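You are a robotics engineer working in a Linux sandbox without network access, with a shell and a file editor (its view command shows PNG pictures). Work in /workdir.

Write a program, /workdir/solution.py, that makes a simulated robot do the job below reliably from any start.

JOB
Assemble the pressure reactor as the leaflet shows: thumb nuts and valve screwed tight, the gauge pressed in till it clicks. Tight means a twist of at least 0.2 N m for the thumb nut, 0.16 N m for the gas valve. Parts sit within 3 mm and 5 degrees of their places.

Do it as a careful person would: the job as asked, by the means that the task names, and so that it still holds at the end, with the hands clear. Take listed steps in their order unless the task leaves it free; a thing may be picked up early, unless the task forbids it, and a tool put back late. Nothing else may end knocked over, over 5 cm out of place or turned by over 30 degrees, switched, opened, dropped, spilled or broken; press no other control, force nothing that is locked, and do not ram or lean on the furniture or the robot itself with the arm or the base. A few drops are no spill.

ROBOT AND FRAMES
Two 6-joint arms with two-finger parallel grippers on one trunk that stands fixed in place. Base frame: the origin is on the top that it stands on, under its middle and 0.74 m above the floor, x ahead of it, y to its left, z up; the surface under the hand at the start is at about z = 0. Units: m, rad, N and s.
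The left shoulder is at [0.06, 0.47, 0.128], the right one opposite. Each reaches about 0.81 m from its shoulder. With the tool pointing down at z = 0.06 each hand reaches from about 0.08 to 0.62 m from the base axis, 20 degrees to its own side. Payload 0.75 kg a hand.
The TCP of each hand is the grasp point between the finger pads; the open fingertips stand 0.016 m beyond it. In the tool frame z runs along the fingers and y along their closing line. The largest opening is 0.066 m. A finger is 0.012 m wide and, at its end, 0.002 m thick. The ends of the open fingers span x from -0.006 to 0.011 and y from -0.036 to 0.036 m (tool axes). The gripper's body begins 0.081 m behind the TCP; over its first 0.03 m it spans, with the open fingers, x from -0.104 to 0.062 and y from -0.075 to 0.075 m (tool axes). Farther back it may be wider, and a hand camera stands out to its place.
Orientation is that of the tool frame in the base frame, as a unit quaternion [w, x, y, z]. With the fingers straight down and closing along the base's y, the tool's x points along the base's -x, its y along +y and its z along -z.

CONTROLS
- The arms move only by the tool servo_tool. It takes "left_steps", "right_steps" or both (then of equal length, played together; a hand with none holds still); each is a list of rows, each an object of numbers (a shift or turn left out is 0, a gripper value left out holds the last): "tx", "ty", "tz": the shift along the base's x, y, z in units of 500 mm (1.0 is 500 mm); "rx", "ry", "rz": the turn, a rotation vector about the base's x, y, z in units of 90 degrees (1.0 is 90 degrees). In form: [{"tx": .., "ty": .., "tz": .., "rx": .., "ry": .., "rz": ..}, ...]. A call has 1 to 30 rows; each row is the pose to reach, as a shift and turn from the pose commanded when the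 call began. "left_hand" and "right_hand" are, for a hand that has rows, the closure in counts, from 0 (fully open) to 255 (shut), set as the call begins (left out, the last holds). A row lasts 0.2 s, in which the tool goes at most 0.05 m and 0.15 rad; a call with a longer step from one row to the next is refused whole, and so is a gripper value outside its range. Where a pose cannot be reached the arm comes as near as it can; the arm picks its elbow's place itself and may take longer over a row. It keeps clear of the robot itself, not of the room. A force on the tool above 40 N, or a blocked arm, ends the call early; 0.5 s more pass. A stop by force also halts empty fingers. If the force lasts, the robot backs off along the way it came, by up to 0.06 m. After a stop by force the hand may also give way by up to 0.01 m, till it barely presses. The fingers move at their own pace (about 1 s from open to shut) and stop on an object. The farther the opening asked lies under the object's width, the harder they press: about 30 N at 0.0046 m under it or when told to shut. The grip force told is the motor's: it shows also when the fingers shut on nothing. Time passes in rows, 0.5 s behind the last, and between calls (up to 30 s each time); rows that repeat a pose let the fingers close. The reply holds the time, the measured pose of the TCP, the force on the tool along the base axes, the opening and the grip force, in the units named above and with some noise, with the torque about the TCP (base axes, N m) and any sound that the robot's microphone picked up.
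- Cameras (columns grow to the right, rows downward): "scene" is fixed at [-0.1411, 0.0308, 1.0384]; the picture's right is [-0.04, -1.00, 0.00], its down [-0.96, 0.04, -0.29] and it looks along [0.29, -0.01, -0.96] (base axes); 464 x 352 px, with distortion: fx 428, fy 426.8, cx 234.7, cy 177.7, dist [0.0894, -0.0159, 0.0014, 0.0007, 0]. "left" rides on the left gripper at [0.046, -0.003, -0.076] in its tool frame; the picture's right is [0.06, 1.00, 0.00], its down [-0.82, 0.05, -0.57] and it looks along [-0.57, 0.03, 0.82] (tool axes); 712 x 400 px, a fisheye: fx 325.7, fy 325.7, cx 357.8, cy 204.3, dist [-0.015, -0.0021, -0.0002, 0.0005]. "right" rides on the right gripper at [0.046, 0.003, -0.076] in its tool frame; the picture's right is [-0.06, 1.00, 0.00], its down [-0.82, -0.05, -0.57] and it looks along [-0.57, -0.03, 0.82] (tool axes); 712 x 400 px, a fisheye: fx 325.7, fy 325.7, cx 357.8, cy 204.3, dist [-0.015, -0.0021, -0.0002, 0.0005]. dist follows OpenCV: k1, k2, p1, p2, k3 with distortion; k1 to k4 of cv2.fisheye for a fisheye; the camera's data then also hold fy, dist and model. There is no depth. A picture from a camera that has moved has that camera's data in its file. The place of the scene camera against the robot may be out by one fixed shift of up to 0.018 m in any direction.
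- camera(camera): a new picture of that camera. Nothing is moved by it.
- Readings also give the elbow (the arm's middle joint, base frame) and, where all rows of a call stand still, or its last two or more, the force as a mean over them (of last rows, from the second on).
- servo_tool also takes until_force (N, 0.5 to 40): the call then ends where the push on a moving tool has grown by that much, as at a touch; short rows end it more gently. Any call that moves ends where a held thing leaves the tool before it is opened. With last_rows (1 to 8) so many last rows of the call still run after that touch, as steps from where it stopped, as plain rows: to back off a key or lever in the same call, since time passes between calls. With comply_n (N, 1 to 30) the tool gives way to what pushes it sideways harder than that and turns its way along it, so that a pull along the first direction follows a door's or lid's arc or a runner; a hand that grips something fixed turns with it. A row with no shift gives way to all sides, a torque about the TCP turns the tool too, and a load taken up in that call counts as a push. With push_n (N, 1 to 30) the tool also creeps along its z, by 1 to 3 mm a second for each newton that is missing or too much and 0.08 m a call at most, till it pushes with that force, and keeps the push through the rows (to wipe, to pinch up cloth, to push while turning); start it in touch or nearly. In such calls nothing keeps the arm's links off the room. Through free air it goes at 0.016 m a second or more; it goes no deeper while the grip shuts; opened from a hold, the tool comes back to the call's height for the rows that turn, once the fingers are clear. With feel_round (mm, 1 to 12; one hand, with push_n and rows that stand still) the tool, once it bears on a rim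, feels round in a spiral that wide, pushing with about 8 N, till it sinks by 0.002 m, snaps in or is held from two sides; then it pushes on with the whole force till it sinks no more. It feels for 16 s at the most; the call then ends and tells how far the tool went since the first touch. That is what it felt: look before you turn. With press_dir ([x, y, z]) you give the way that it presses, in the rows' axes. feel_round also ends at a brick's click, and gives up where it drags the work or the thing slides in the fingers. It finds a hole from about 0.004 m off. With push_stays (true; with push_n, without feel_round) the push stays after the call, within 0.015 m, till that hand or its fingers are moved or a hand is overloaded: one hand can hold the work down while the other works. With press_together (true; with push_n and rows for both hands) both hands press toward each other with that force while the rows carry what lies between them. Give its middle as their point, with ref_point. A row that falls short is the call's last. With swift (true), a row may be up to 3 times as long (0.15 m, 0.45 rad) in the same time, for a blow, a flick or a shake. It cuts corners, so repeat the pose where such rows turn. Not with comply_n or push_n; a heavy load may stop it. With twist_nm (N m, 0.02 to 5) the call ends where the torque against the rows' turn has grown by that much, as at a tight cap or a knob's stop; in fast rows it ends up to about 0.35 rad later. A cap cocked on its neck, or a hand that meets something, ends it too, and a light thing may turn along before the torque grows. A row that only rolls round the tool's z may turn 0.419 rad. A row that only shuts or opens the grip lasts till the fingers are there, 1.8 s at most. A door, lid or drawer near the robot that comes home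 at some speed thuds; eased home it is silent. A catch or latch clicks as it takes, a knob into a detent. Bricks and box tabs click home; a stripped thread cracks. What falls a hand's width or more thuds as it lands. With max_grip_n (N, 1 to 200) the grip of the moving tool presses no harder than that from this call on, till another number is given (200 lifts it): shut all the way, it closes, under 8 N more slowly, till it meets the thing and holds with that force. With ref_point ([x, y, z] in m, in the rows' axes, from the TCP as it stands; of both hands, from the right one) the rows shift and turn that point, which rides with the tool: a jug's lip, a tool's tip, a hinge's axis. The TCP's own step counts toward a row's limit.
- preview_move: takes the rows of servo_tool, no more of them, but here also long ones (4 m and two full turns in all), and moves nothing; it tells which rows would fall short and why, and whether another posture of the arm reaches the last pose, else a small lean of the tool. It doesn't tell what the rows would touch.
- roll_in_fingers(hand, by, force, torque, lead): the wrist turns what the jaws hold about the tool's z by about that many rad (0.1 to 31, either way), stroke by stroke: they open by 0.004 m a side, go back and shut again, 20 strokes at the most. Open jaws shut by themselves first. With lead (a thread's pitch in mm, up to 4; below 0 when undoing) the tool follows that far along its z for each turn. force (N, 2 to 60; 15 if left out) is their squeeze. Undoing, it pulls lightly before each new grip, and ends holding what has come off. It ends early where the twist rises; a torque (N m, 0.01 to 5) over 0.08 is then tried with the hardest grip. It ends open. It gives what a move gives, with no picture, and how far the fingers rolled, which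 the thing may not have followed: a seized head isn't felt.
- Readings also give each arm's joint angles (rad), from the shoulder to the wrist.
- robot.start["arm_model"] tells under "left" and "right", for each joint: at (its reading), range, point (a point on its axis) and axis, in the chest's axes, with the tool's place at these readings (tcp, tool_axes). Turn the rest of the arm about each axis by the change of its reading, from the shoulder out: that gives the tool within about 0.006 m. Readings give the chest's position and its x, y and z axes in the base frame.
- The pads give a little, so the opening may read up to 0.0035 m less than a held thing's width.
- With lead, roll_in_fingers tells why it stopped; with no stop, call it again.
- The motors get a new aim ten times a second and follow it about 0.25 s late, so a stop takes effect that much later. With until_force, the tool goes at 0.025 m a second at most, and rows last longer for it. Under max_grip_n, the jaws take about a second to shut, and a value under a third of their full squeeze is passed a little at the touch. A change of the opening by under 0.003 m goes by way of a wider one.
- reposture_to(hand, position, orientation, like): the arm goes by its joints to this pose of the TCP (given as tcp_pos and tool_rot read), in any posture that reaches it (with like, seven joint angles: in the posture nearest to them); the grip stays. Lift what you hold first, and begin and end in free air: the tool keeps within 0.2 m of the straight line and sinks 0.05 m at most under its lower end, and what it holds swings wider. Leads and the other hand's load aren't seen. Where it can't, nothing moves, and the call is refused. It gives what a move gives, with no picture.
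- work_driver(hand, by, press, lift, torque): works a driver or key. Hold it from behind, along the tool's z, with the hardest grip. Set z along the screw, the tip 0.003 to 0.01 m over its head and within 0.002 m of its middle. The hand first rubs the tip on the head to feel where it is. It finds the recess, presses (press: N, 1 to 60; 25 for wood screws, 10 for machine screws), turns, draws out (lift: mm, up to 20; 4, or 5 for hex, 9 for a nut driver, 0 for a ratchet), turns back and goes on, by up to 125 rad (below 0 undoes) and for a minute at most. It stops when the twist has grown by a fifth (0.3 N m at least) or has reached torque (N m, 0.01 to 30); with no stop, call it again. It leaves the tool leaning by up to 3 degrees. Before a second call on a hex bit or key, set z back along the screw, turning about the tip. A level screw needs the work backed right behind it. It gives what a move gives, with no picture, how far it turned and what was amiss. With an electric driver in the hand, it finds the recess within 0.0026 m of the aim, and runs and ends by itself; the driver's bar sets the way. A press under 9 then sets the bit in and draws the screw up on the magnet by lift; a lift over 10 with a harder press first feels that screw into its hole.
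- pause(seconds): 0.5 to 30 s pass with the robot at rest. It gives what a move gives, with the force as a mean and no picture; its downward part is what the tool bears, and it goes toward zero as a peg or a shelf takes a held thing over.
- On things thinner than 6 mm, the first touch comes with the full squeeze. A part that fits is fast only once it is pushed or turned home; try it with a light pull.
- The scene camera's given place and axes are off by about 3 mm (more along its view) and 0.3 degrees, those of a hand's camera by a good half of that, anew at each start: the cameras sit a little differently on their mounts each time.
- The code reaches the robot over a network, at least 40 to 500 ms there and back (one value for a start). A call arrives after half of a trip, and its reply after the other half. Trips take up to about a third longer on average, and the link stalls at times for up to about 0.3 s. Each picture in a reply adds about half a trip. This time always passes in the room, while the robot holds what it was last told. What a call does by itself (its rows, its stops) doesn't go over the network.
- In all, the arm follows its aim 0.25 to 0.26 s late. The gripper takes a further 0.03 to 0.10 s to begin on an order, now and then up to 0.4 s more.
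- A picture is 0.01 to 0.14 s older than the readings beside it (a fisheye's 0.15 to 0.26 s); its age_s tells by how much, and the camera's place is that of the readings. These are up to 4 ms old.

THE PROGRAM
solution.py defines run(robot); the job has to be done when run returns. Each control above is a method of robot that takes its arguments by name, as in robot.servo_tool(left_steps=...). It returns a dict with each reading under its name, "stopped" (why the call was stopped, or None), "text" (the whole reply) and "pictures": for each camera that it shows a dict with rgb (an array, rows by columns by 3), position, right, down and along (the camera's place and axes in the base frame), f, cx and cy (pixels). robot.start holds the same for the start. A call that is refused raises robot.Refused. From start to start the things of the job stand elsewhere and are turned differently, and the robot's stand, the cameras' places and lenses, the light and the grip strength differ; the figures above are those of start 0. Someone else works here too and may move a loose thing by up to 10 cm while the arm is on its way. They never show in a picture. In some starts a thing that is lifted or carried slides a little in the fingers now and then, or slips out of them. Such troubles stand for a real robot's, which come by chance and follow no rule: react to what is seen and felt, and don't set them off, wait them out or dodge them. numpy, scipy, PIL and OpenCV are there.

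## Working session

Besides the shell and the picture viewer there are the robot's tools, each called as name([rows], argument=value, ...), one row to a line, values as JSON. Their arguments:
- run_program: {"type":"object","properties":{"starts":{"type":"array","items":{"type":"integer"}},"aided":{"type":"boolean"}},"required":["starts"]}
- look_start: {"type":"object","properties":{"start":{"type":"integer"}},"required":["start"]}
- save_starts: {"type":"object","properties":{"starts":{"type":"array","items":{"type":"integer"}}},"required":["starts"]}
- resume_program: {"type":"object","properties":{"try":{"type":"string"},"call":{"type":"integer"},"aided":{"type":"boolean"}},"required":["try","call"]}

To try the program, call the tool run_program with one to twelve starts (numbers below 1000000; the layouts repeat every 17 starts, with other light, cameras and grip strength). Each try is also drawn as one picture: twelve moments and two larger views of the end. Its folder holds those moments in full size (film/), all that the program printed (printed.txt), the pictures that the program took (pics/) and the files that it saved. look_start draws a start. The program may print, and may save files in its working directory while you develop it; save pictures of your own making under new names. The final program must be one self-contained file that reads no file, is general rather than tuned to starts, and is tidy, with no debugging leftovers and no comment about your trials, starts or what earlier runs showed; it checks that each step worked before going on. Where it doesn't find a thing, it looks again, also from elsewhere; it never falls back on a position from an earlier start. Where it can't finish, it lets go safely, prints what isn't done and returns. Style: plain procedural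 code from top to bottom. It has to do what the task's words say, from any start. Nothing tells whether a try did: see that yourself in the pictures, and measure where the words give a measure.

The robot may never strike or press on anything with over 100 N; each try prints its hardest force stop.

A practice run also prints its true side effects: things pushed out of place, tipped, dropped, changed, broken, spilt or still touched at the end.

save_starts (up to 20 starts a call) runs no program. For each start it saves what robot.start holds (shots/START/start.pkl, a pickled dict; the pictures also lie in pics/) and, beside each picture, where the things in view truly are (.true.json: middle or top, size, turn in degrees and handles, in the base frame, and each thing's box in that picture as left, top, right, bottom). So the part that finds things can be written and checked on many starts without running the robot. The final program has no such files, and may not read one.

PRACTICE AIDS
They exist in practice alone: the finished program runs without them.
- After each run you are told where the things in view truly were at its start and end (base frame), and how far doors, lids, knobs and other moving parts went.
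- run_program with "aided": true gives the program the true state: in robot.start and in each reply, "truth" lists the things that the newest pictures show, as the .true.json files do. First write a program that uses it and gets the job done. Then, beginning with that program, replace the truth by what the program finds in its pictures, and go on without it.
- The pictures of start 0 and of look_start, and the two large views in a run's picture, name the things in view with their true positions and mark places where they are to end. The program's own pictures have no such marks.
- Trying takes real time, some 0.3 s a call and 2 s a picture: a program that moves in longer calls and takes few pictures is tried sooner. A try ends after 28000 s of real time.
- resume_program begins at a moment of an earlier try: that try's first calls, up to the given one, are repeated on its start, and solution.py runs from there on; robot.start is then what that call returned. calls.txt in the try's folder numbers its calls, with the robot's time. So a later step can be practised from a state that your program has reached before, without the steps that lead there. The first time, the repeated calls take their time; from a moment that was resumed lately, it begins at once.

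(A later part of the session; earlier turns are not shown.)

```bash
cd /workdir && sed -n 1,520p solution.py
```

```text
"""Assembles the pressure reactor: liner, lid, gasket, head, four thumb nuts, gas valve and gauge.

The hands' cameras survey the bench, which also tells the arms' errors. Things are found by fitting simple solids to
the pictures' edges. One hand leads each part onto its seat while the other watches it from the side.
"""

import cv2
import numpy as np
from scipy.spatial.transform import Rotation

cv2.setNumThreads(1)

MM = 0.001
DEG = np.pi / 180
X, Y, Z = np.eye(3)
HANDS = ("left", "right")
OTHER = {"left": "right", "right": "left"}
RANDOM = np.random.default_rng(0)


# ---------------------------------------------------------------- geometry

def pose(R=np.eye(3), p=(0, 0, 0)):
    R, p = np.asarray(R), np.asarray(p)
    T = np.zeros(np.broadcast_shapes(R.shape[:-2], p.shape[:-1]) + (4, 4))
    T[..., :3, :3], T[..., :3, 3], T[..., 3, 3] = R, p, 1
    return T


def shift(*p):
    return pose(p=np.hstack(p))


def turn(axis, angle):
    """Pose (or stack of poses) turned about the x, y or z axis (0, 1, 2)."""
    i, j = (axis + 1) % 3, (axis + 2) % 3
    T = np.zeros(np.shape(angle) + (4, 4))
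    T[..., 3, 3] = T[..., axis, axis] = 1
    T[..., i, i] = T[..., j, j] = np.cos(angle)
    T[..., j, i] = np.sin(angle)
    T[..., i, j] = -T[..., j, i]
    return T


def inverse(T):
    R = np.swapaxes(T[..., :3, :3], -1, -2)
    return pose(R, -(R @ T[..., :3, 3:])[..., 0])


def apply(T, points):
    return points @ np.swapaxes(T[..., :3, :3], -1, -2) + T[..., None, :3, 3]


def norm(v):
    return np.sqrt(np.einsum("...i,...i", v, v))


def unit(v):
    return v / (norm(v)[..., None] + 1e-12)


def wrap(angle, period=2 * np.pi):
    return (angle + period / 2) % period - period / 2


def rotvec(T):
    return Rotation.from_matrix(T[..., :3, :3]).as_rotvec()


def twist(x):
    """Pose from a rotation vector followed by a shift."""
    return pose(cv2.Rodrigues(np.array(x[:3], float))[0], x[3:])


def difference(A, B):
    """Turn and shift, in base axes, that take pose B to pose A."""
    return np.concatenate([rotvec(A @ inverse(B)), A[..., :3, 3] - B[..., :3, 3]], -1)


def grid(*ranges):
    """All combinations of the ranges' values, as one flat array for each range."""
    return [values.ravel() for values in np.meshgrid(*ranges, indexing="ij")]


def tilt(T):
    return np.arccos(np.clip(T[..., 2, 2], -1, 1))


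def yaw(T):
    return np.arctan2(T[..., 1, 0] - T[..., 0, 1], T[..., 0, 0] + T[..., 1, 1])


# ---------------------------------------------------------------- the arms

SHOULDER = {"left": np.array([0.06, 0.47, 0.128]), "right": np.array([0.06, -0.47, 0.128])}
SIGN = {"left": -1, "right": 1}
UPPER_ARM, UPPER_BEND, FOREARM, WRIST_TO_TCP = 0.30594, 0.1974, 0.3, 0.1997
LOW = np.array([-3.054, -1.815, 0.035, -3.054, -1.8326, -3.054])
HIGH = np.array([3.054, 1.2217, 3.1067, 3.054, 2.199, 3.054])
DOWN = turn(1, np.pi)
LOAD = {h: 0.0 for h in HANDS}


def links(h, q):
    """Frames at the shoulder, the elbow, the wrist (before and after its roll) and the TCP."""
    s = SIGN[h]
    waist = shift(SHOULDER[h]) @ turn(2, s * q[..., 0])
    elbow = waist @ turn(1, q[..., 1] + UPPER_BEND) @ shift(UPPER_ARM * Z) @ turn(1, q[..., 2] - UPPER_BEND)
    wrist = elbow @ shift(FOREARM * Z) @ turn(2, s * q[..., 3])
    tool = wrist @ turn(1, q[..., 4]) @ turn(2, s * q[..., 5]) @ shift(WRIST_TO_TCP * Z)
    return waist, elbow, wrist, tool


def forward(h, q):
    return links(h, q)[3]


def joint_axes(h, q):
    """Direction of each joint's axis, and a point on it."""
    waist, elbow, wrist, tool = links(h, q)
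    s = SIGN[h]
    axes = [s * waist[..., :3, 2], waist[..., :3, 1], elbow[..., :3, 1],
            s * wrist[..., :3, 2], wrist[..., :3, 1], s * tool[..., :3, 2]]
    points = [F[..., :3, 3] for F in (waist, waist, elbow, wrist, wrist, tool)]
    return np.stack(axes, -2), np.stack(points, -2)


def jacobian(h, q, point):
    """Turn (three rows) and shift of a point on the tool (three rows) for each joint."""
    axes, points = joint_axes(h, q)
    return np.swapaxes(np.concatenate([axes, np.cross(axes, point[..., None, :] - points)], -1), -1, -2)


def solve_arm(h, T):
    """Joint angles for tool poses, with the elbow up; NaN out of reach."""
    s = SIGN[h]
    w = T[..., :3, 3] - T[..., :3, 2] * WRIST_TO_TCP - SHOULDER[h]
    azimuth = np.arctan2(w[..., 1], w[..., 0])
    c = (norm(w) ** 2 - UPPER_ARM ** 2 - FOREARM ** 2) / (2 * UPPER_ARM * FOREARM)
    bend = np.arccos(np.where(np.abs(c) < 1, c, np.nan))
    lean = np.arctan2(norm(w[..., :2]), w[..., 2]) - np.arctan2(FOREARM * np.sin(bend), UPPER_ARM + FOREARM * c)
    M = turn(1, -lean - bend) @ turn(2, -azimuth) @ T
    return np.stack([s * azimuth, lean - UPPER_BEND, bend + UPPER_BEND, s * np.arctan2(M[..., 1, 2], M[..., 0, 2]),
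                     tilt(M), s * np.arctan2(M[..., 2, 1], -M[..., 2, 0])], -1)


def weight_torque(h, q, load=None):
    """Torque of the arm's weight and load about each joint; the links bend under it."""
    axes, points = joint_axes(h, q)
    hand = 0.55 * points[..., 3, :] + 0.45 * points[..., 5, :]
    torque = 0
    for mass, centre, joints in ((0.8, points[..., 1:3, :].mean(-2), 2), (0.75, points[..., 2:4, :].mean(-2), 3),
                                 (0.6, hand, 5), (LOAD[h] if load is None else load, points[..., 5, :], 5)):
        torque = torque + (np.cross(centre[..., None, :] - points, -9.8 * mass * Z) * axes).sum(-1) * (np.arange(6) < joints)
    return torque


# ---------------------------------------------------------------- shapes

BENCH, STEEL, WHITE, BLACK, BRASS, RED, GREEN, BLUE = range(8)
SOLID = np.dtype([("pose", float, (4, 4)), ("half", float, 3), ("flare", float, 4), ("round", bool),
                  ("bore", float), ("colour", int), ("edges", bool)])


def block(x, y, z, colour, place=np.eye(4), edges=True, flare=(0, 0, 0, 0)):
    """A box that spans the ranges x, y and z, in mm; flare leans its four sides."""
    low, high = np.array([x, y, z], float).T * MM
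    return np.array([(place @ shift((low + high) / 2), (high - low) / 2, flare, False, 0, colour, edges)], SOLID)


def drum(radius, z, colour, place=np.eye(4), edges=True, bore=0):
    """A cylinder or tube along z, in mm."""
    solid = block((-radius, radius), (-radius, radius), z, colour, place, edges)
    solid["round"], solid["bore"] = True, bore * MM
    return solid


def joined(*shapes):
    return np.concatenate([np.zeros(0, SOLID), *shapes])


def placed(shape, T):
    shape = shape.copy()
    shape["pose"] = T @ shape["pose"]
    return shape


STUDS = [shift(x * 0.029, y * 0.029, 0) for x, y in ((1, 1), (-1, -1), (1, -1), (-1, 1))]
SIDEWAYS = turn(1, np.pi / 2)
SHAPES = {
    "reactor": joined(block((-65, 65), (-65, 65), (0, 10), BLUE), drum(44, (10, 81.5), BLUE), drum(31, (81.5, 99), BLACK),
                      drum(52, (99, 112), STEEL, bore=22.5), *[drum(3.7, (112, 140), STEEL, T) for T in STUDS],
                      block((-12, 12), (-88, 88), (0, 8), STEEL, edges=False)),
    "liner": joined(drum(22, (0, 91), WHITE, bore=18), drum(18, (0, 5), WHITE, edges=False)),
    "lid": joined(drum(22, (6, 15), WHITE), drum(17.5, (0, 6), WHITE)),
    "gasket": drum(29, (0, 6), RED, bore=23.3),
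    "head": joined(drum(52, (0, 9), STEEL), drum(26, (9, 23), STEEL), drum(9, (23, 31), STEEL, edges=False),
                   drum(4.5, (31, 42), STEEL), *[drum(4.3, (9, 9.1), BLACK, T) for T in STUDS]),
    "nut": joined(drum(12.6, (19, 31), BRASS), drum(8, (0, 19), BRASS)),
    "valve": joined(drum(9.2, (22, 29), GREEN, shift(0, 0, 0.0315) @ SIDEWAYS), drum(9, (44, 60), BRASS),
                    block((-12.6, 12.6), (-12.6, 12.6), (14, 43.6), STEEL), drum(9, (0, 14), STEEL)),
    "gauge": joined(drum(24.8, (-10.7, 10.7), BLACK, shift(0, 0, 0.05) @ SIDEWAYS), drum(7.6, (13, 26), BRASS),
                    drum(4, (0, 13), BRASS), drum(22.6, (10.7, 11), WHITE, shift(0, 0, 0.05) @ SIDEWAYS)),
    "board": block((-110, 110), (-65, 65), (0, 12), WHITE),
    "stand": joined(drum(26, (-14, 0), WHITE, edges=False), drum(21, (0, 5), WHITE)),
    "leaflet": block((0, 3), (-210, 210), (0, 297), WHITE, turn(1, 27 * DEG)),
}
ROUND_KINDS = ("liner", "lid", "gasket", "nut")
MASS = dict(head=0.7, valve=0.12, liner=0.08, gauge=0.08)


def hand_shape(opening):
    finger = joined(block((-16, 20), (0, 14), (-50, 16), BLACK, edges=False, flare=(-0.39, -0.33, -0.36, 0)),
                    block((-26, 32), (0, 28), (-73, -50), BLACK, edges=False))
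    mirrored = finger.copy()
    mirrored["pose"][:, 1, 3] *= -1
    mirrored["flare"] = finger["flare"][:, [0, 1, 3, 2]]
    return joined(placed(finger, shift(0, opening / 2, 0)), placed(mirrored, shift(0, -opening / 2, 0)),
                  block((-32, 30), (-75, 75), (-112, -73), BLACK, edges=False),
                  block((-118, -32), (-36, 36), (-190, -88), BLACK, edges=False), drum(38, (-230, -112), BLACK, edges=False))


def arm_shape(h, q):
    waist, elbow, wrist, _ = links(h, q)
    upper = waist @ turn(1, q[1])
    return joined(drum(35, (-30, 330), BLACK, upper, False), drum(35, (-60, 320), BLACK, elbow, False),
                  drum(75, (-128, 30), BLACK, waist, False))


def cast(solids, eye, directions):
    """How far each ray runs till it meets a solid, and which one it meets (-1: none)."""
    R, offset = solids["pose"][:, :3, :3], solids["pose"][:, :3, 3] - eye
    size = norm(solids["half"]) + np.abs(solids["flare"]).sum(1) * solids["half"][:, 2]
    gap = (offset ** 2).sum(1) - size ** 2
    ray, k = np.nonzero(directions @ offset.T > np.where(gap > 0, np.sqrt(np.abs(gap)), -np.inf))
    o = -(offset[:, None] @ R)[k, 0]
    v = np.einsum("ni,nij->nj", directions[ray], R[k]) + 1e-12
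    half, flare = solids["half"][k], solids["flare"][k]

    def outward(p):
        p = np.repeat(p, 2, 1) * [1, -1, 1, -1, 1, -1]
        p[:, :4] -= flare * p[:, 4:5]
        return p

    def circle(radius):
        a, b = (v[:, :2] ** 2).sum(1), (o[:, :2] * v[:, :2]).sum(1)
        root = np.sqrt(np.maximum(b * b - a * ((o[:, :2] ** 2).sum(1) - radius ** 2), 0))
        return (-b - root) / a, (-b + root) / a

    rate = outward(v)
    t = (np.repeat(half, 2, 1) - outward(o)) / rate
    enter, leave = circle(np.where(solids["round"][k], half[:, 0], 9))
    near = np.maximum(np.where(rate < 0, t, -np.inf).max(1), enter)
    far = np.minimum(np.where(rate > 0, t, np.inf).min(1), leave)
    enter, leave = circle(solids["bore"][k])
    near = np.where((near > enter) & (near < leave), leave, near)
    depth = np.full((len(directions), len(solids) + 1), np.inf)
    depth[ray, k + 1] = np.where((far > near) & (near > 0), near, np.inf)
    return depth.min(1), depth.argmin(1) - 1


def outline(solids, eye, spacing):
    """Points on the edges and contours of solids as seen from the eye, and the edges' directions."""
    points, tangents = [np.zeros((0, 3))], [np.zeros((0, 3))]
    for solid in solids[solids["edges"]]:
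        T, half = solid["pose"], solid["half"]
        o = (eye - T[:3, 3]) @ T[:3, :3]
        step, lines, p, t = spacing * norm(o), [], [], []
        if solid["round"]:
            for radius, z in ((half[0], half[2]), (half[0] * (half[2] > MM), -half[2]), (solid["bore"], half[2])):
                a = np.linspace(0, 2 * np.pi, int(np.clip(2 * np.pi * radius / step, 8, 72)) * (radius > 0), endpoint=False)
                p.append(np.c_[radius * np.cos(a), radius * np.sin(a), z + 0 * a])
                t.append(np.c_[-np.sin(a), np.cos(a), 0 * a])
            if norm(o[:2]) > 1.05 * half[0] and half[2] > MM:
                a = np.arctan2(o[1], o[0]) + np.array([1, -1]) * np.arccos(half[0] / norm(o[:2]))
                lines = [(2, np.array([np.cos(b), np.sin(b), 0])) for b in a]
        else:
            lines = [(k, np.roll([0, a, b], k)) for k in range(3) for a in (1, -1) for b in (1, -1)]
        for k, middle in lines:
            n = int(np.clip(2 * half[k] / step, 2, 30))
            t.append(np.tile(np.eye(3)[k], (n, 1)))
            p.append((middle + t[-1] * ((2 * np.arange(n) + 1) / n - 1)[:, None]) * half)
        points.append(apply(T, np.vstack(p)))
        tangents.append(np.vstack(t) @ T[:3, :3].T)
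    return np.vstack(points), np.vstack(tangents)


def distance(solids, points):
    """Distance from each point to the nearest solid; below zero inside it."""
    best = np.full(points.shape[:-1], 1.0)
    for solid in solids:
        p = (points - solid["pose"][:3, 3]) @ solid["pose"][:3, :3]
        out = np.abs(p) - solid["half"]
        if solid["round"]:
            radius = np.hypot(p[..., 0], p[..., 1])
            out[..., 0] = np.maximum(radius - solid["half"][0], solid["bore"] - radius if solid["bore"] else -1)
            out[..., 1] = -1
        best = np.minimum(best, norm(np.maximum(out, 0)) + np.minimum(out.max(-1), 0))
    return best


# ---------------------------------------------------------------- cameras and calibration

# For each arm: joint offsets, sag under its own weight, turn and shift of the camera on its mount.
DOUBT = np.r_[np.array([2, 1, 1, 4, 3, 4, 0.15, 0.15, 0.15, 0.2, 0.2, 0.2]) * DEG, [1.5 * MM] * 3]
ERRORS = {h: np.zeros(15) for h in HANDS}
MOUNT, LENS = {}, {}


def bent(h, q, errors=None):
    """True joint angles for readings."""
    errors = ERRORS[h] if errors is None else errors
    return q + errors[:6] + weight_torque(h, q) * np.r_[0, errors[6:8], 0, errors[8], 0]


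def camera_mount(h, errors=None):
    return MOUNT[h] @ twist((ERRORS[h] if errors is None else errors)[9:])


def camera_pose(h, q, errors=None):
    return forward(h, bent(h, q, errors)) @ camera_mount(h, errors)


def project(h, camera, points):
    lens, p = LENS[h], (points - camera[:3, 3]) @ camera[:3, :3]
    r = np.hypot(p[..., 0], p[..., 1]) + 1e-12
    angle = np.arctan2(r, p[..., 2])
    square, (k1, k2, k3, k4) = np.minimum(angle, 1.6) ** 2, map(float, lens["dist"])
    scale = angle * (1 + square * (k1 + square * (k2 + square * (k3 + square * k4)))) / r
    return np.stack([p[..., 0] * scale * lens["f"] + lens["cx"], p[..., 1] * scale * lens["fy"] + lens["cy"]], -1)


def rays(h, pixels):
    """Directions, in the camera's axes, in which pixels look."""
    lens = LENS[h]
    p = (pixels - [lens["cx"], lens["cy"]]) / [lens["f"], lens["fy"]]
    angle = r = norm(p) + 1e-12
    for _ in range(3):
        angle = r / np.polyval([*lens["dist"][::-1], 1], angle ** 2)
    return np.concatenate([p * (np.sin(angle) / r)[..., None], np.cos(angle)[..., None]], -1)


def in_frame(h, pixels, margin=3):
    lens = LENS[h]
    inside = ((pixels > margin) & (pixels < np.array(lens["size"]) - 1 - margin)).all(-1)
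    return inside & (norm(pixels - [lens["cx"], lens["cy"]]) < 1.05 * lens["f"] - margin)


def sample(image, pixels):
    flat = pixels.reshape(-1, 2).astype(np.float32)
    padded = np.vstack([flat, np.zeros((1024 - len(flat) % 1024, 2), np.float32)]).reshape(-1, 1024, 2)
    values = cv2.remap(image, padded, None, cv2.INTER_LINEAR, borderMode=cv2.BORDER_REPLICATE)
    return values.reshape(-1, *image.shape[2:])[:len(flat)].reshape(pixels.shape[:-1] + image.shape[2:]).astype(np.float32)


def robot_in(view):
    """The solids of both arms as they stood when the picture was taken."""
    h, shapes = view["hand"], []
    for side in HANDS:
        q = bent(side, view["q"][side])
        tool = view["pose"] @ inverse(camera_mount(h)) if side == h else forward(side, q)
        shapes += [placed(hand_shape(view["opening"][side]), tool), arm_shape(side, q)]
    return joined(*shapes)


def features(view):
    """Directions and descriptors of the picture's marks that are not on the robot."""
    h, camera = view["hand"], view["pose"]
    grey = cv2.cvtColor(view["rgb"], cv2.COLOR_RGB2GRAY)
    marks, descriptors = cv2.SIFT_create(1200, contrastThreshold=0.015).detectAndCompute(grey, None)
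    if len(marks) < 8:
        return np.zeros((0, 3)), np.zeros((0, 128), np.float32)
    pixels = cv2.KeyPoint_convert(marks).astype(float) - 0.25
    around = rays(h, pixels[:, None] + [[0, 0], [9, 0], [-9, 0], [0, 9], [0, -9]])
    hidden = cast(robot_in(view), camera[:3, 3], around.reshape(-1, 3) @ camera[:3, :3].T)[1].reshape(-1, 5).max(1) >= 0
    keep = ~hidden & in_frame(h, pixels, 6)
    return around[keep, 0], np.sqrt(descriptors / descriptors.sum(1, keepdims=True))[keep]


def matches(views):
    """Marks that two pictures share: the pictures' numbers and the two directions."""
    found, pairs = [features(view) for view in views], []
    for i, (a, first) in enumerate(found):
        for j, (b, second) in enumerate(found[:i]):
            if min(len(a), len(b)) < 8:
                continue
            likeness = first @ second.T
            best = likeness.argmax(1)
            top = 1 - np.partition(likeness, -2, 1)[:, -2:]
            good = np.flatnonzero((top[:, 1] < 0.6 * top[:, 0]) & (likeness.argmax(0)[best] == np.arange(len(a))))
            good = good[np.argsort(top[good, 1] / top[good, 0])[:80]]
            pairs.append(np.c_[np.full(len(good), i), np.full(len(good), j), a[good], b[best[good]]])
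    return np.vstack(pairs)


def calibrate(views):
    """Finds the arms' errors at which the rays to shared marks meet. Gives the number of marks that agree."""
    pairs = matches(views)
    i, j = pairs[:, :2].T.astype(int)
    hands = np.array([view["hand"] for view in views])
    q = np.array([view["q"][view["hand"]] for view in views])

    def misses(x):
        T = np.zeros((len(views), 4, 4))
        for h, errors in zip(HANDS, x.reshape(2, -1) * DOUBT):
            T[hands == h] = camera_pose(h, q[hands == h], errors)
        a, b = np.einsum("nij,nj->ni", T[i, :3, :3], pairs[:, 2:5]), np.einsum("nij,nj->ni", T[j, :3, :3], pairs[:, 5:])
        base = T[i, :3, 3] - T[j, :3, 3]
        across = np.cross(a, base)
        return (across * b).sum(1) / np.sqrt((across ** 2 + np.cross(b, base) ** 2).sum(1) + 1e-5) * LENS["left"]["f"]

    x = np.concatenate([ERRORS[h] / DOUBT for h in HANDS])
    for scale in (30, 20, 14, 10, 7, 5, 3, 2, 1.4, 1, 0.7, 0.5, 0.5, 0.5):
        miss = misses(x)
        J = np.stack([misses(x + 1e-4 * step) - miss for step in np.eye(len(x))], 1) / 1e-4
        weight = 1 / (1 + (miss / scale) ** 2) ** 2 / (2 * scale) ** 2
        x = x - np.linalg.solve((J.T * weight) @ J + np.eye(len(x)), (J.T * weight) @ miss + x)
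    ERRORS.update(zip(HANDS, x.reshape(2, -1) * DOUBT))
    for view in views:
        view["pose"] = camera_pose(view["hand"], view["q"][view["hand"]])
    return int((np.abs(misses(x)) < 1).sum())


# ---------------------------------------------------------------- fitting shapes to pictures

BENCH_COLOUR = np.array([112, 124, 128])
GAIN = {h: np.ones(3) for h in HANDS}
AROUND = 6 * MM * np.vstack([np.zeros(3), -np.eye(3), np.eye(3)])


def balance(views):
    """Sets each camera's gains so that the bench looks the same in all light."""
    grid = np.stack(np.meshgrid(np.arange(0.06, 0.36, 0.01), np.arange(-0.4, 0.4, 0.01), [0.0]), -1).reshape(-1, 3)
    for h in HANDS:
        colours = np.vstack([sample(view["rgb"], pixels[seen]) for view in views if view["hand"] == h
                             for pixels, seen in [sight(view, grid, robot_in(view))]])
        GAIN[h] = (BENCH_COLOUR / np.median(colours, 0)).astype(np.float32)


def sight(view, points, solids):
    """Where points lie in the picture, and whether they show there."""
    eye = view["pose"][:3, 3]
    pixels = project(view["hand"], view["pose"], points)
    seen = in_frame(view["hand"], pixels)
    seen[seen] = cast(solids, eye, unit(points[seen] - eye))[0] > norm(points[seen] - eye) - 0.4 * MM
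    return pixels, seen


def ramp(value, low, high):
    return np.clip((value - low) / (high - low), 0, 1)


def balanced(h, rgb):
    """A camera's colours in neutral light; overexposed ones stay white."""
    return rgb * (GAIN[h] + ramp(rgb.min(-1, keepdims=True), 200, 235) * (GAIN[h].mean() - GAIN[h]))


def likeness(rgb):
    """How well balanced pixel colours pass for each of the materials."""
    r, g, b = np.moveaxis(np.log(rgb + 6), -1, 0)
    red = ramp(r - g, 0.3, 0.5) * ramp(r - b, 0.25, 0.5) * ramp(g - b - 0.8 * (r - g), 0.1, -0.2)
    brass = ramp(g - b, 0.15, 0.4) * ramp(r - g, -0.15, -0.03) * (1 - red)
    green = ramp(g - r, 0.25, 0.45) * ramp(g - b, 0.12, 0.35)
    blue = ramp(b - r, 0.25, 0.45) * (1 - green)
    plain = 1 - np.maximum(np.maximum(red, brass), green)
    black = ramp(g, 4.5, 4.1) * plain * (1 - blue)
    white = ramp(b - r, 0.12, 0.075) * ramp(g, 4.0, 4.5) * plain
    return np.stack([plain * (1 - 0.7 * black), 0.3 + 0.7 * plain, white, black, brass, red, green, blue], -1)


def contour(view, shape, scene, spacing=0.011):
    """The edge points of a shape that show in a picture, with the materials on their two sides."""
    h, camera = view["hand"], view["pose"]
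    points, tangents = outline(shape, camera[:3, 3], spacing)
    pixels, seen = sight(view, points, scene)
    points, pixels = points[seen], pixels[seen]
    along = unit(project(h, camera, points + 1e-5 * tangents[seen]) - pixels)
    beside = pixels[:, None] + np.array([[-1.5], [1.5]]) * (along[:, None, ::-1] * [-1, 1])
    met = cast(scene, camera[:3, 3], rays(h, beside).reshape(-1, 3) @ camera[:3, :3].T)[1].reshape(-1, 2)
    sides = np.append(scene["colour"], BENCH)[met]
    keep = (sides != BLACK).any(1)
    return points[keep], tangents[seen][keep], sides[keep], np.where(met[:, 0] == met[:, 1], 0.4, 1)[keep]


def seek_edges(view, points, tangents, sides, blur):
    """For each contour point: its normal in the picture, the pixels to the best edge along it, and how good that is."""
    h, camera = view["hand"], view["pose"]
    pixels = project(h, camera, points)
    along = unit(project(h, camera, points + 1e-5 * tangents) - pixels)
    normal = along[:, ::-1] * [-1, 1]
    step = 0.5 if blur < 2 else 1.0
    k, reach = int(1 / step), np.ceil(2.2 * blur) + 2
    s = np.arange(-reach, reach + 0.1, step)
    strips = pixels[:, None, None] + s[:, None, None] * normal[:, None, None] + [[-1], [1]] * along[:, None, None]
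    rgb = balanced(h, sample(view["rgb"], strips).mean(2))
    level = np.sqrt(rgb + 8)
    slope = norm(level[:, 3 * k:-k] - level[:, k:-3 * k])
    like, n = likeness(rgb), np.arange(len(points))
    before, after = like[n, :, sides[:, 0]], like[n, :, sides[:, 1]]
    change = (before[:, :-4 * k] - before[:, 4 * k:]) + (after[:, 4 * k:] - after[:, :-4 * k])
    fitting = (0.3 + 0.7 * before[:, :-4 * k] * after[:, 4 * k:]) * np.clip(1 + 0.5 * change, 0.3, 1.3)
    peak = (slope[:, 1:-1] >= slope[:, 2:]) & (slope[:, 1:-1] > slope[:, :-2])
    s = s[2 * k + 1:-2 * k - 1]
    merit = peak * (slope ** 2 / (slope ** 2 + 0.5) * fitting)[:, 1:-1] * np.exp(-0.5 * (s / blur) ** 2)
    best = merit.argmax(1)
    a, b, c = (slope[n, best + d] for d in range(3))
    return normal, s[best] + step * np.clip(0.5 * (a - c) / (a - 2 * b + c - 1e-9), -0.5, 0.5), np.minimum(merit[n, best], 1)


def body(kind, T, doubt=None):
    """A thing at a pose; doubt (turns, then shifts, along base axes) frees it for fitting."""
    return dict(kind=kind, pose=T, doubt=doubt)


def solids_of(things):
    return joined(*[placed(SHAPES[thing["kind"]], thing["pose"]) for thing in things])


def middle(thing):
    return (thing["pose"] @ SHAPES[thing["kind"]]["pose"][0])[:3, 3]
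```

```bash
cd /workdir && cat src/l_screw.py src/m_main.py
```

```text
# ---------------------------------------------------------------- screwing

# For turning a part: the fingertips' height, how far it surely runs free (rad), and how far they rise to go back.
THREADS = dict(nut=(0.148, 36.6, 0.007), valve=(0.181, 18.0, 0.02))
TURNED = {name: 0.0 for name in PARTS}
FULL_ROLL, FINE_ROLL, PITCH, KNOB = 2.7, 0.1, 1.25 * MM, 25.2 * MM
# Twists as the wrist feels them, with about 0.03 N m of its own friction. FIRM will do where the fingers can't give more.
SNUG, FIRM, TIGHT = 0.075, 0.235, 0.27
# The pads' middle lies beside the wrist's axis: a hold there is firmer on a knob, but serves only for short turns.
FIRM_HOLD = shift(-2 * MM, 0, 1.5 * MM)


def upright(h, tips):
    """The posture with the fingertips at a place, and the tool as near to upright as the arm's reach allows."""
    outward = tips - SHOULDER[h]
    leans = turn(2, np.arctan2(outward[1], outward[0])) @ turn(1, -np.arange(0, 14, 0.5) * DEG)
    q = reading(h, shift(tips) @ leans @ DOWN @ shift(0, 0, -0.016))
    return q[np.argmax(q[:, 2] > UPPER_BEND + 19 * DEG)]


def rolled(h, q, roll):
    """The tool's pose in a posture, with the wrist at a roll, counted clockwise."""
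    return forward(h, bent(h, np.r_[q[:5], SIGN[h] * roll]))


def roll_of(h):
    return SIGN[h] * JOINTS[h][5]


def spin(h, angle, drop=0.0, **options):
    """Rolls the wrist, with the other joints eased but for a light push down."""
    start = eased(h)
    start[:5] += np.linalg.lstsq(jacobian(h, start, tool(h)[:3, 3])[:, :5], np.r_[np.zeros(5), -drop], rcond=None)[0]
    start[5] = COMMAND[h][5]
    rolls = np.linspace(0, SIGN[h] * angle, int(abs(angle) / 0.38) + 2)[1:]
    if not send(h, [*between(h, [COMMAND[h], start], 0.047)[1:], *start + np.outer(rolls, np.eye(6)[5])], **options):
        raise Setback(f"the {h} wrist was held up")


def twist_felt(h):
    """The torque with which the work resists a clockwise turn."""
    return -np.dot(STATE["reply"][h + "_wrist_torque"], forward(h, JOINTS[h])[:3, 2])


def first_roll(h, name, q):
    """The roll at which a stroke begins: far back, and for the valve square to its flats."""
    if name != "valve":
        return -FULL_ROLL
    ahead = yaw(rolled(h, q, -FULL_ROLL) @ DOWN) - yaw(seat_of(name) @ SEATED[name])
    return -FULL_ROLL + ahead % np.pi


def stroke(h, name, torque):
    """Turns the part between the fingers as far as the wrist goes, or till it resists with the torque. Tells if it did."""
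    free, step, most, centre = THREADS[kind_of(name)][1], FINE_ROLL, 0, tool(h)[:2, 3]
    while roll_of(h) < FULL_ROLL - 0.05 and norm(tool(h)[:2, 3] - centre) < 4 * MM:
        before = roll_of(h)
        spin(h, min(step, FULL_ROLL - before), 3 * MM, twist_nm=0.6)
        felt, gone = twist_felt(h), roll_of(h) - before
        TURNED[name] += gone
        height = max(SEATED[name][2, 3] - PITCH * gone / (2 * np.pi), HEIGHTS[kind_of(name)][2])
        set_seated(name, shift(height * Z) @ turn(2, yaw(SEATED[name]) - gone))
        most = max(most, felt)
        sliding = most > FIRM and felt < most - 0.06
        if sliding or felt > (torque if TURNED[name] > free else TIGHT):
            return True
        step = FINE_ROLL if felt > 0.15 else max(free - TURNED[name], 3 * FINE_ROLL if torque == SNUG else FINE_ROLL)
    return False


def draw_up(h, tips):
    """Lifts the open fingers to a place; if they are caught, after rolling them free."""
    for angle in (0.25, -0.5, 0.5):
        if h not in IN_STEP:
            send(h, between(h, [COMMAND[h], COMMAND[h] + SIGN[h] * angle * np.eye(6)[5]], 0.047)[1:])
        if glide(h, rolled(h, upright(h, tips), roll_of(h)), touching=True):
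            return


def screw(name, torque):
    """Turns a nut or the valve down, stroke by stroke, till it resists with the torque. Gives the hand that did it."""
    if name not in SEATED:
        put_on(name)
    (height, free, rise), clear = THREADS[kind_of(name)], 0.036 * Z
    tips = seat_of(name)[:3, 3] + height * Z
    h = STATE["hand"] = min(HANDS, key=lambda h: norm(SHOULDER[h] - tips))
    make_way(h)
    q = upright(h, tips + clear)
    travel(h, np.r_[q[:5], SIGN[h] * first_roll(h, name, q)], **jaws(h, KNOB + 16 * MM))
    fit_reactor([photograph(h)])
    tips = (seat_of(name) @ shift(height * Z))[:3, 3]
    try:
        for _ in range(16):
            q, hold = upright(h, tips), FIRM_HOLD if name in NUTS and TURNED[name] > free else np.eye(4)
            settle(h, rolled(h, q, roll_of(h)) @ hold, 1.2 * MM, 1.5 * MM, 0.016 * Z)
            if not grip(h, KNOB):
                set_seated(name, None)
                raise Setback(f"the fingers missed the {name}")
            tight = stroke(h, name, torque)
            if TURNED[name] < free:
                tips[:2] += np.clip(0.5 * ((tool(h) @ shift(0.016 * Z))[:2, 3] - tips[:2]), -0.5 * MM, 0.5 * MM)
            ease_off(h)
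            set_fingers(h, KNOB + 16 * MM)
            if tight:
                return h
            glide(h, rolled(h, upright(h, tips + rise * Z), roll_of(h)))
            spin(h, first_roll(h, name, q) - roll_of(h))
        raise Setback(f"the {name} doesn't get tight")
    finally:
        if OPENING[h] < KNOB + 10 * MM:
            ease_off(h)
            set_fingers(h, KNOB + 16 * MM)
        draw_up(h, tips + clear)


def screw_down(name, torque):
    """Screws a part to its seat, and looks whether it has gone all the way."""
    h = screw(name, torque)
    set_seated(name, None)
    if not sits_right(h, name, HEIGHTS[kind_of(name)][2]):
        raise Setback(f"the {name} isn't down on its seat")


# ---------------------------------------------------------------- the job

def get_ready():
    take_stock(survey())


def clear_hands():
    for h in HANDS:
        make_way(h)


def recover(start_anew):
    """Opens a hand that has lost its part, and lays down a part that has slid far in the fingers, or to start anew."""
    FURNITURE.pop("unseen", None)
    call("pause", seconds=1)
    for h, thing in HELD.items():
        if thing is None:
            continue
        if h not in IN_STEP:
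            get_in_step(h)
        slid = abs(OPENING[h] - thing["width"]) > 3 * MM
        engaged = on_seat(thing["name"]) and height_of(thing) < HEIGHTS[thing["kind"]][0] + 10 * MM
        if OPENING[h] < 3 * MM or (engaged and (slid or STATE["clicked"])):
            thing["lost"] = True
            let_go(h)
            continue
        if engaged:
            lift_off(h)
        if slid or start_anew:
            thing["width"] = OPENING[h]
            put_down(h, place_for(h))


def attempt(step, *arguments):
    """Does a step, and after a setback does it again from the state that things are in. Tells whether it worked."""
    for tries in range(10):
        try:
            if tries:
                recover(tries % 2 == 0)
            step(*arguments)
            return True
        except Setback as setback:
            print(f"Setback: {setback}.")
    return False


def run(robot):
    STATE["robot"] = robot
    take_readings(robot.start)
    steps = [("finding the parts", get_ready)]
    steps += [(f"putting on the {name}", put_on, name) for name in ("liner", "lid", "gasket", "head", *NUTS)]
    steps += [(f"screwing down the {name}", screw_down, name, SNUG) for name in NUTS]
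    # Three rounds, crosswise, for each nut that is drawn up slackens the others.
    steps += [(f"tightening the {name}", screw, name, TIGHT) for name in 3 * NUTS]
    steps += [("putting on the valve", put_on, "valve"), ("tightening the valve", screw_down, "valve", TIGHT),
              ("pressing in the gauge", put_on, "gauge")]
    while steps and attempt(*steps[0][1:]):
        steps.pop(0)
    if steps:
        attempt(recover, True)
    attempt(clear_hands)
    print("Not done: " + "; ".join(dict.fromkeys(step[0] for step in steps)) + "." if steps else "The reactor is assembled.")
```

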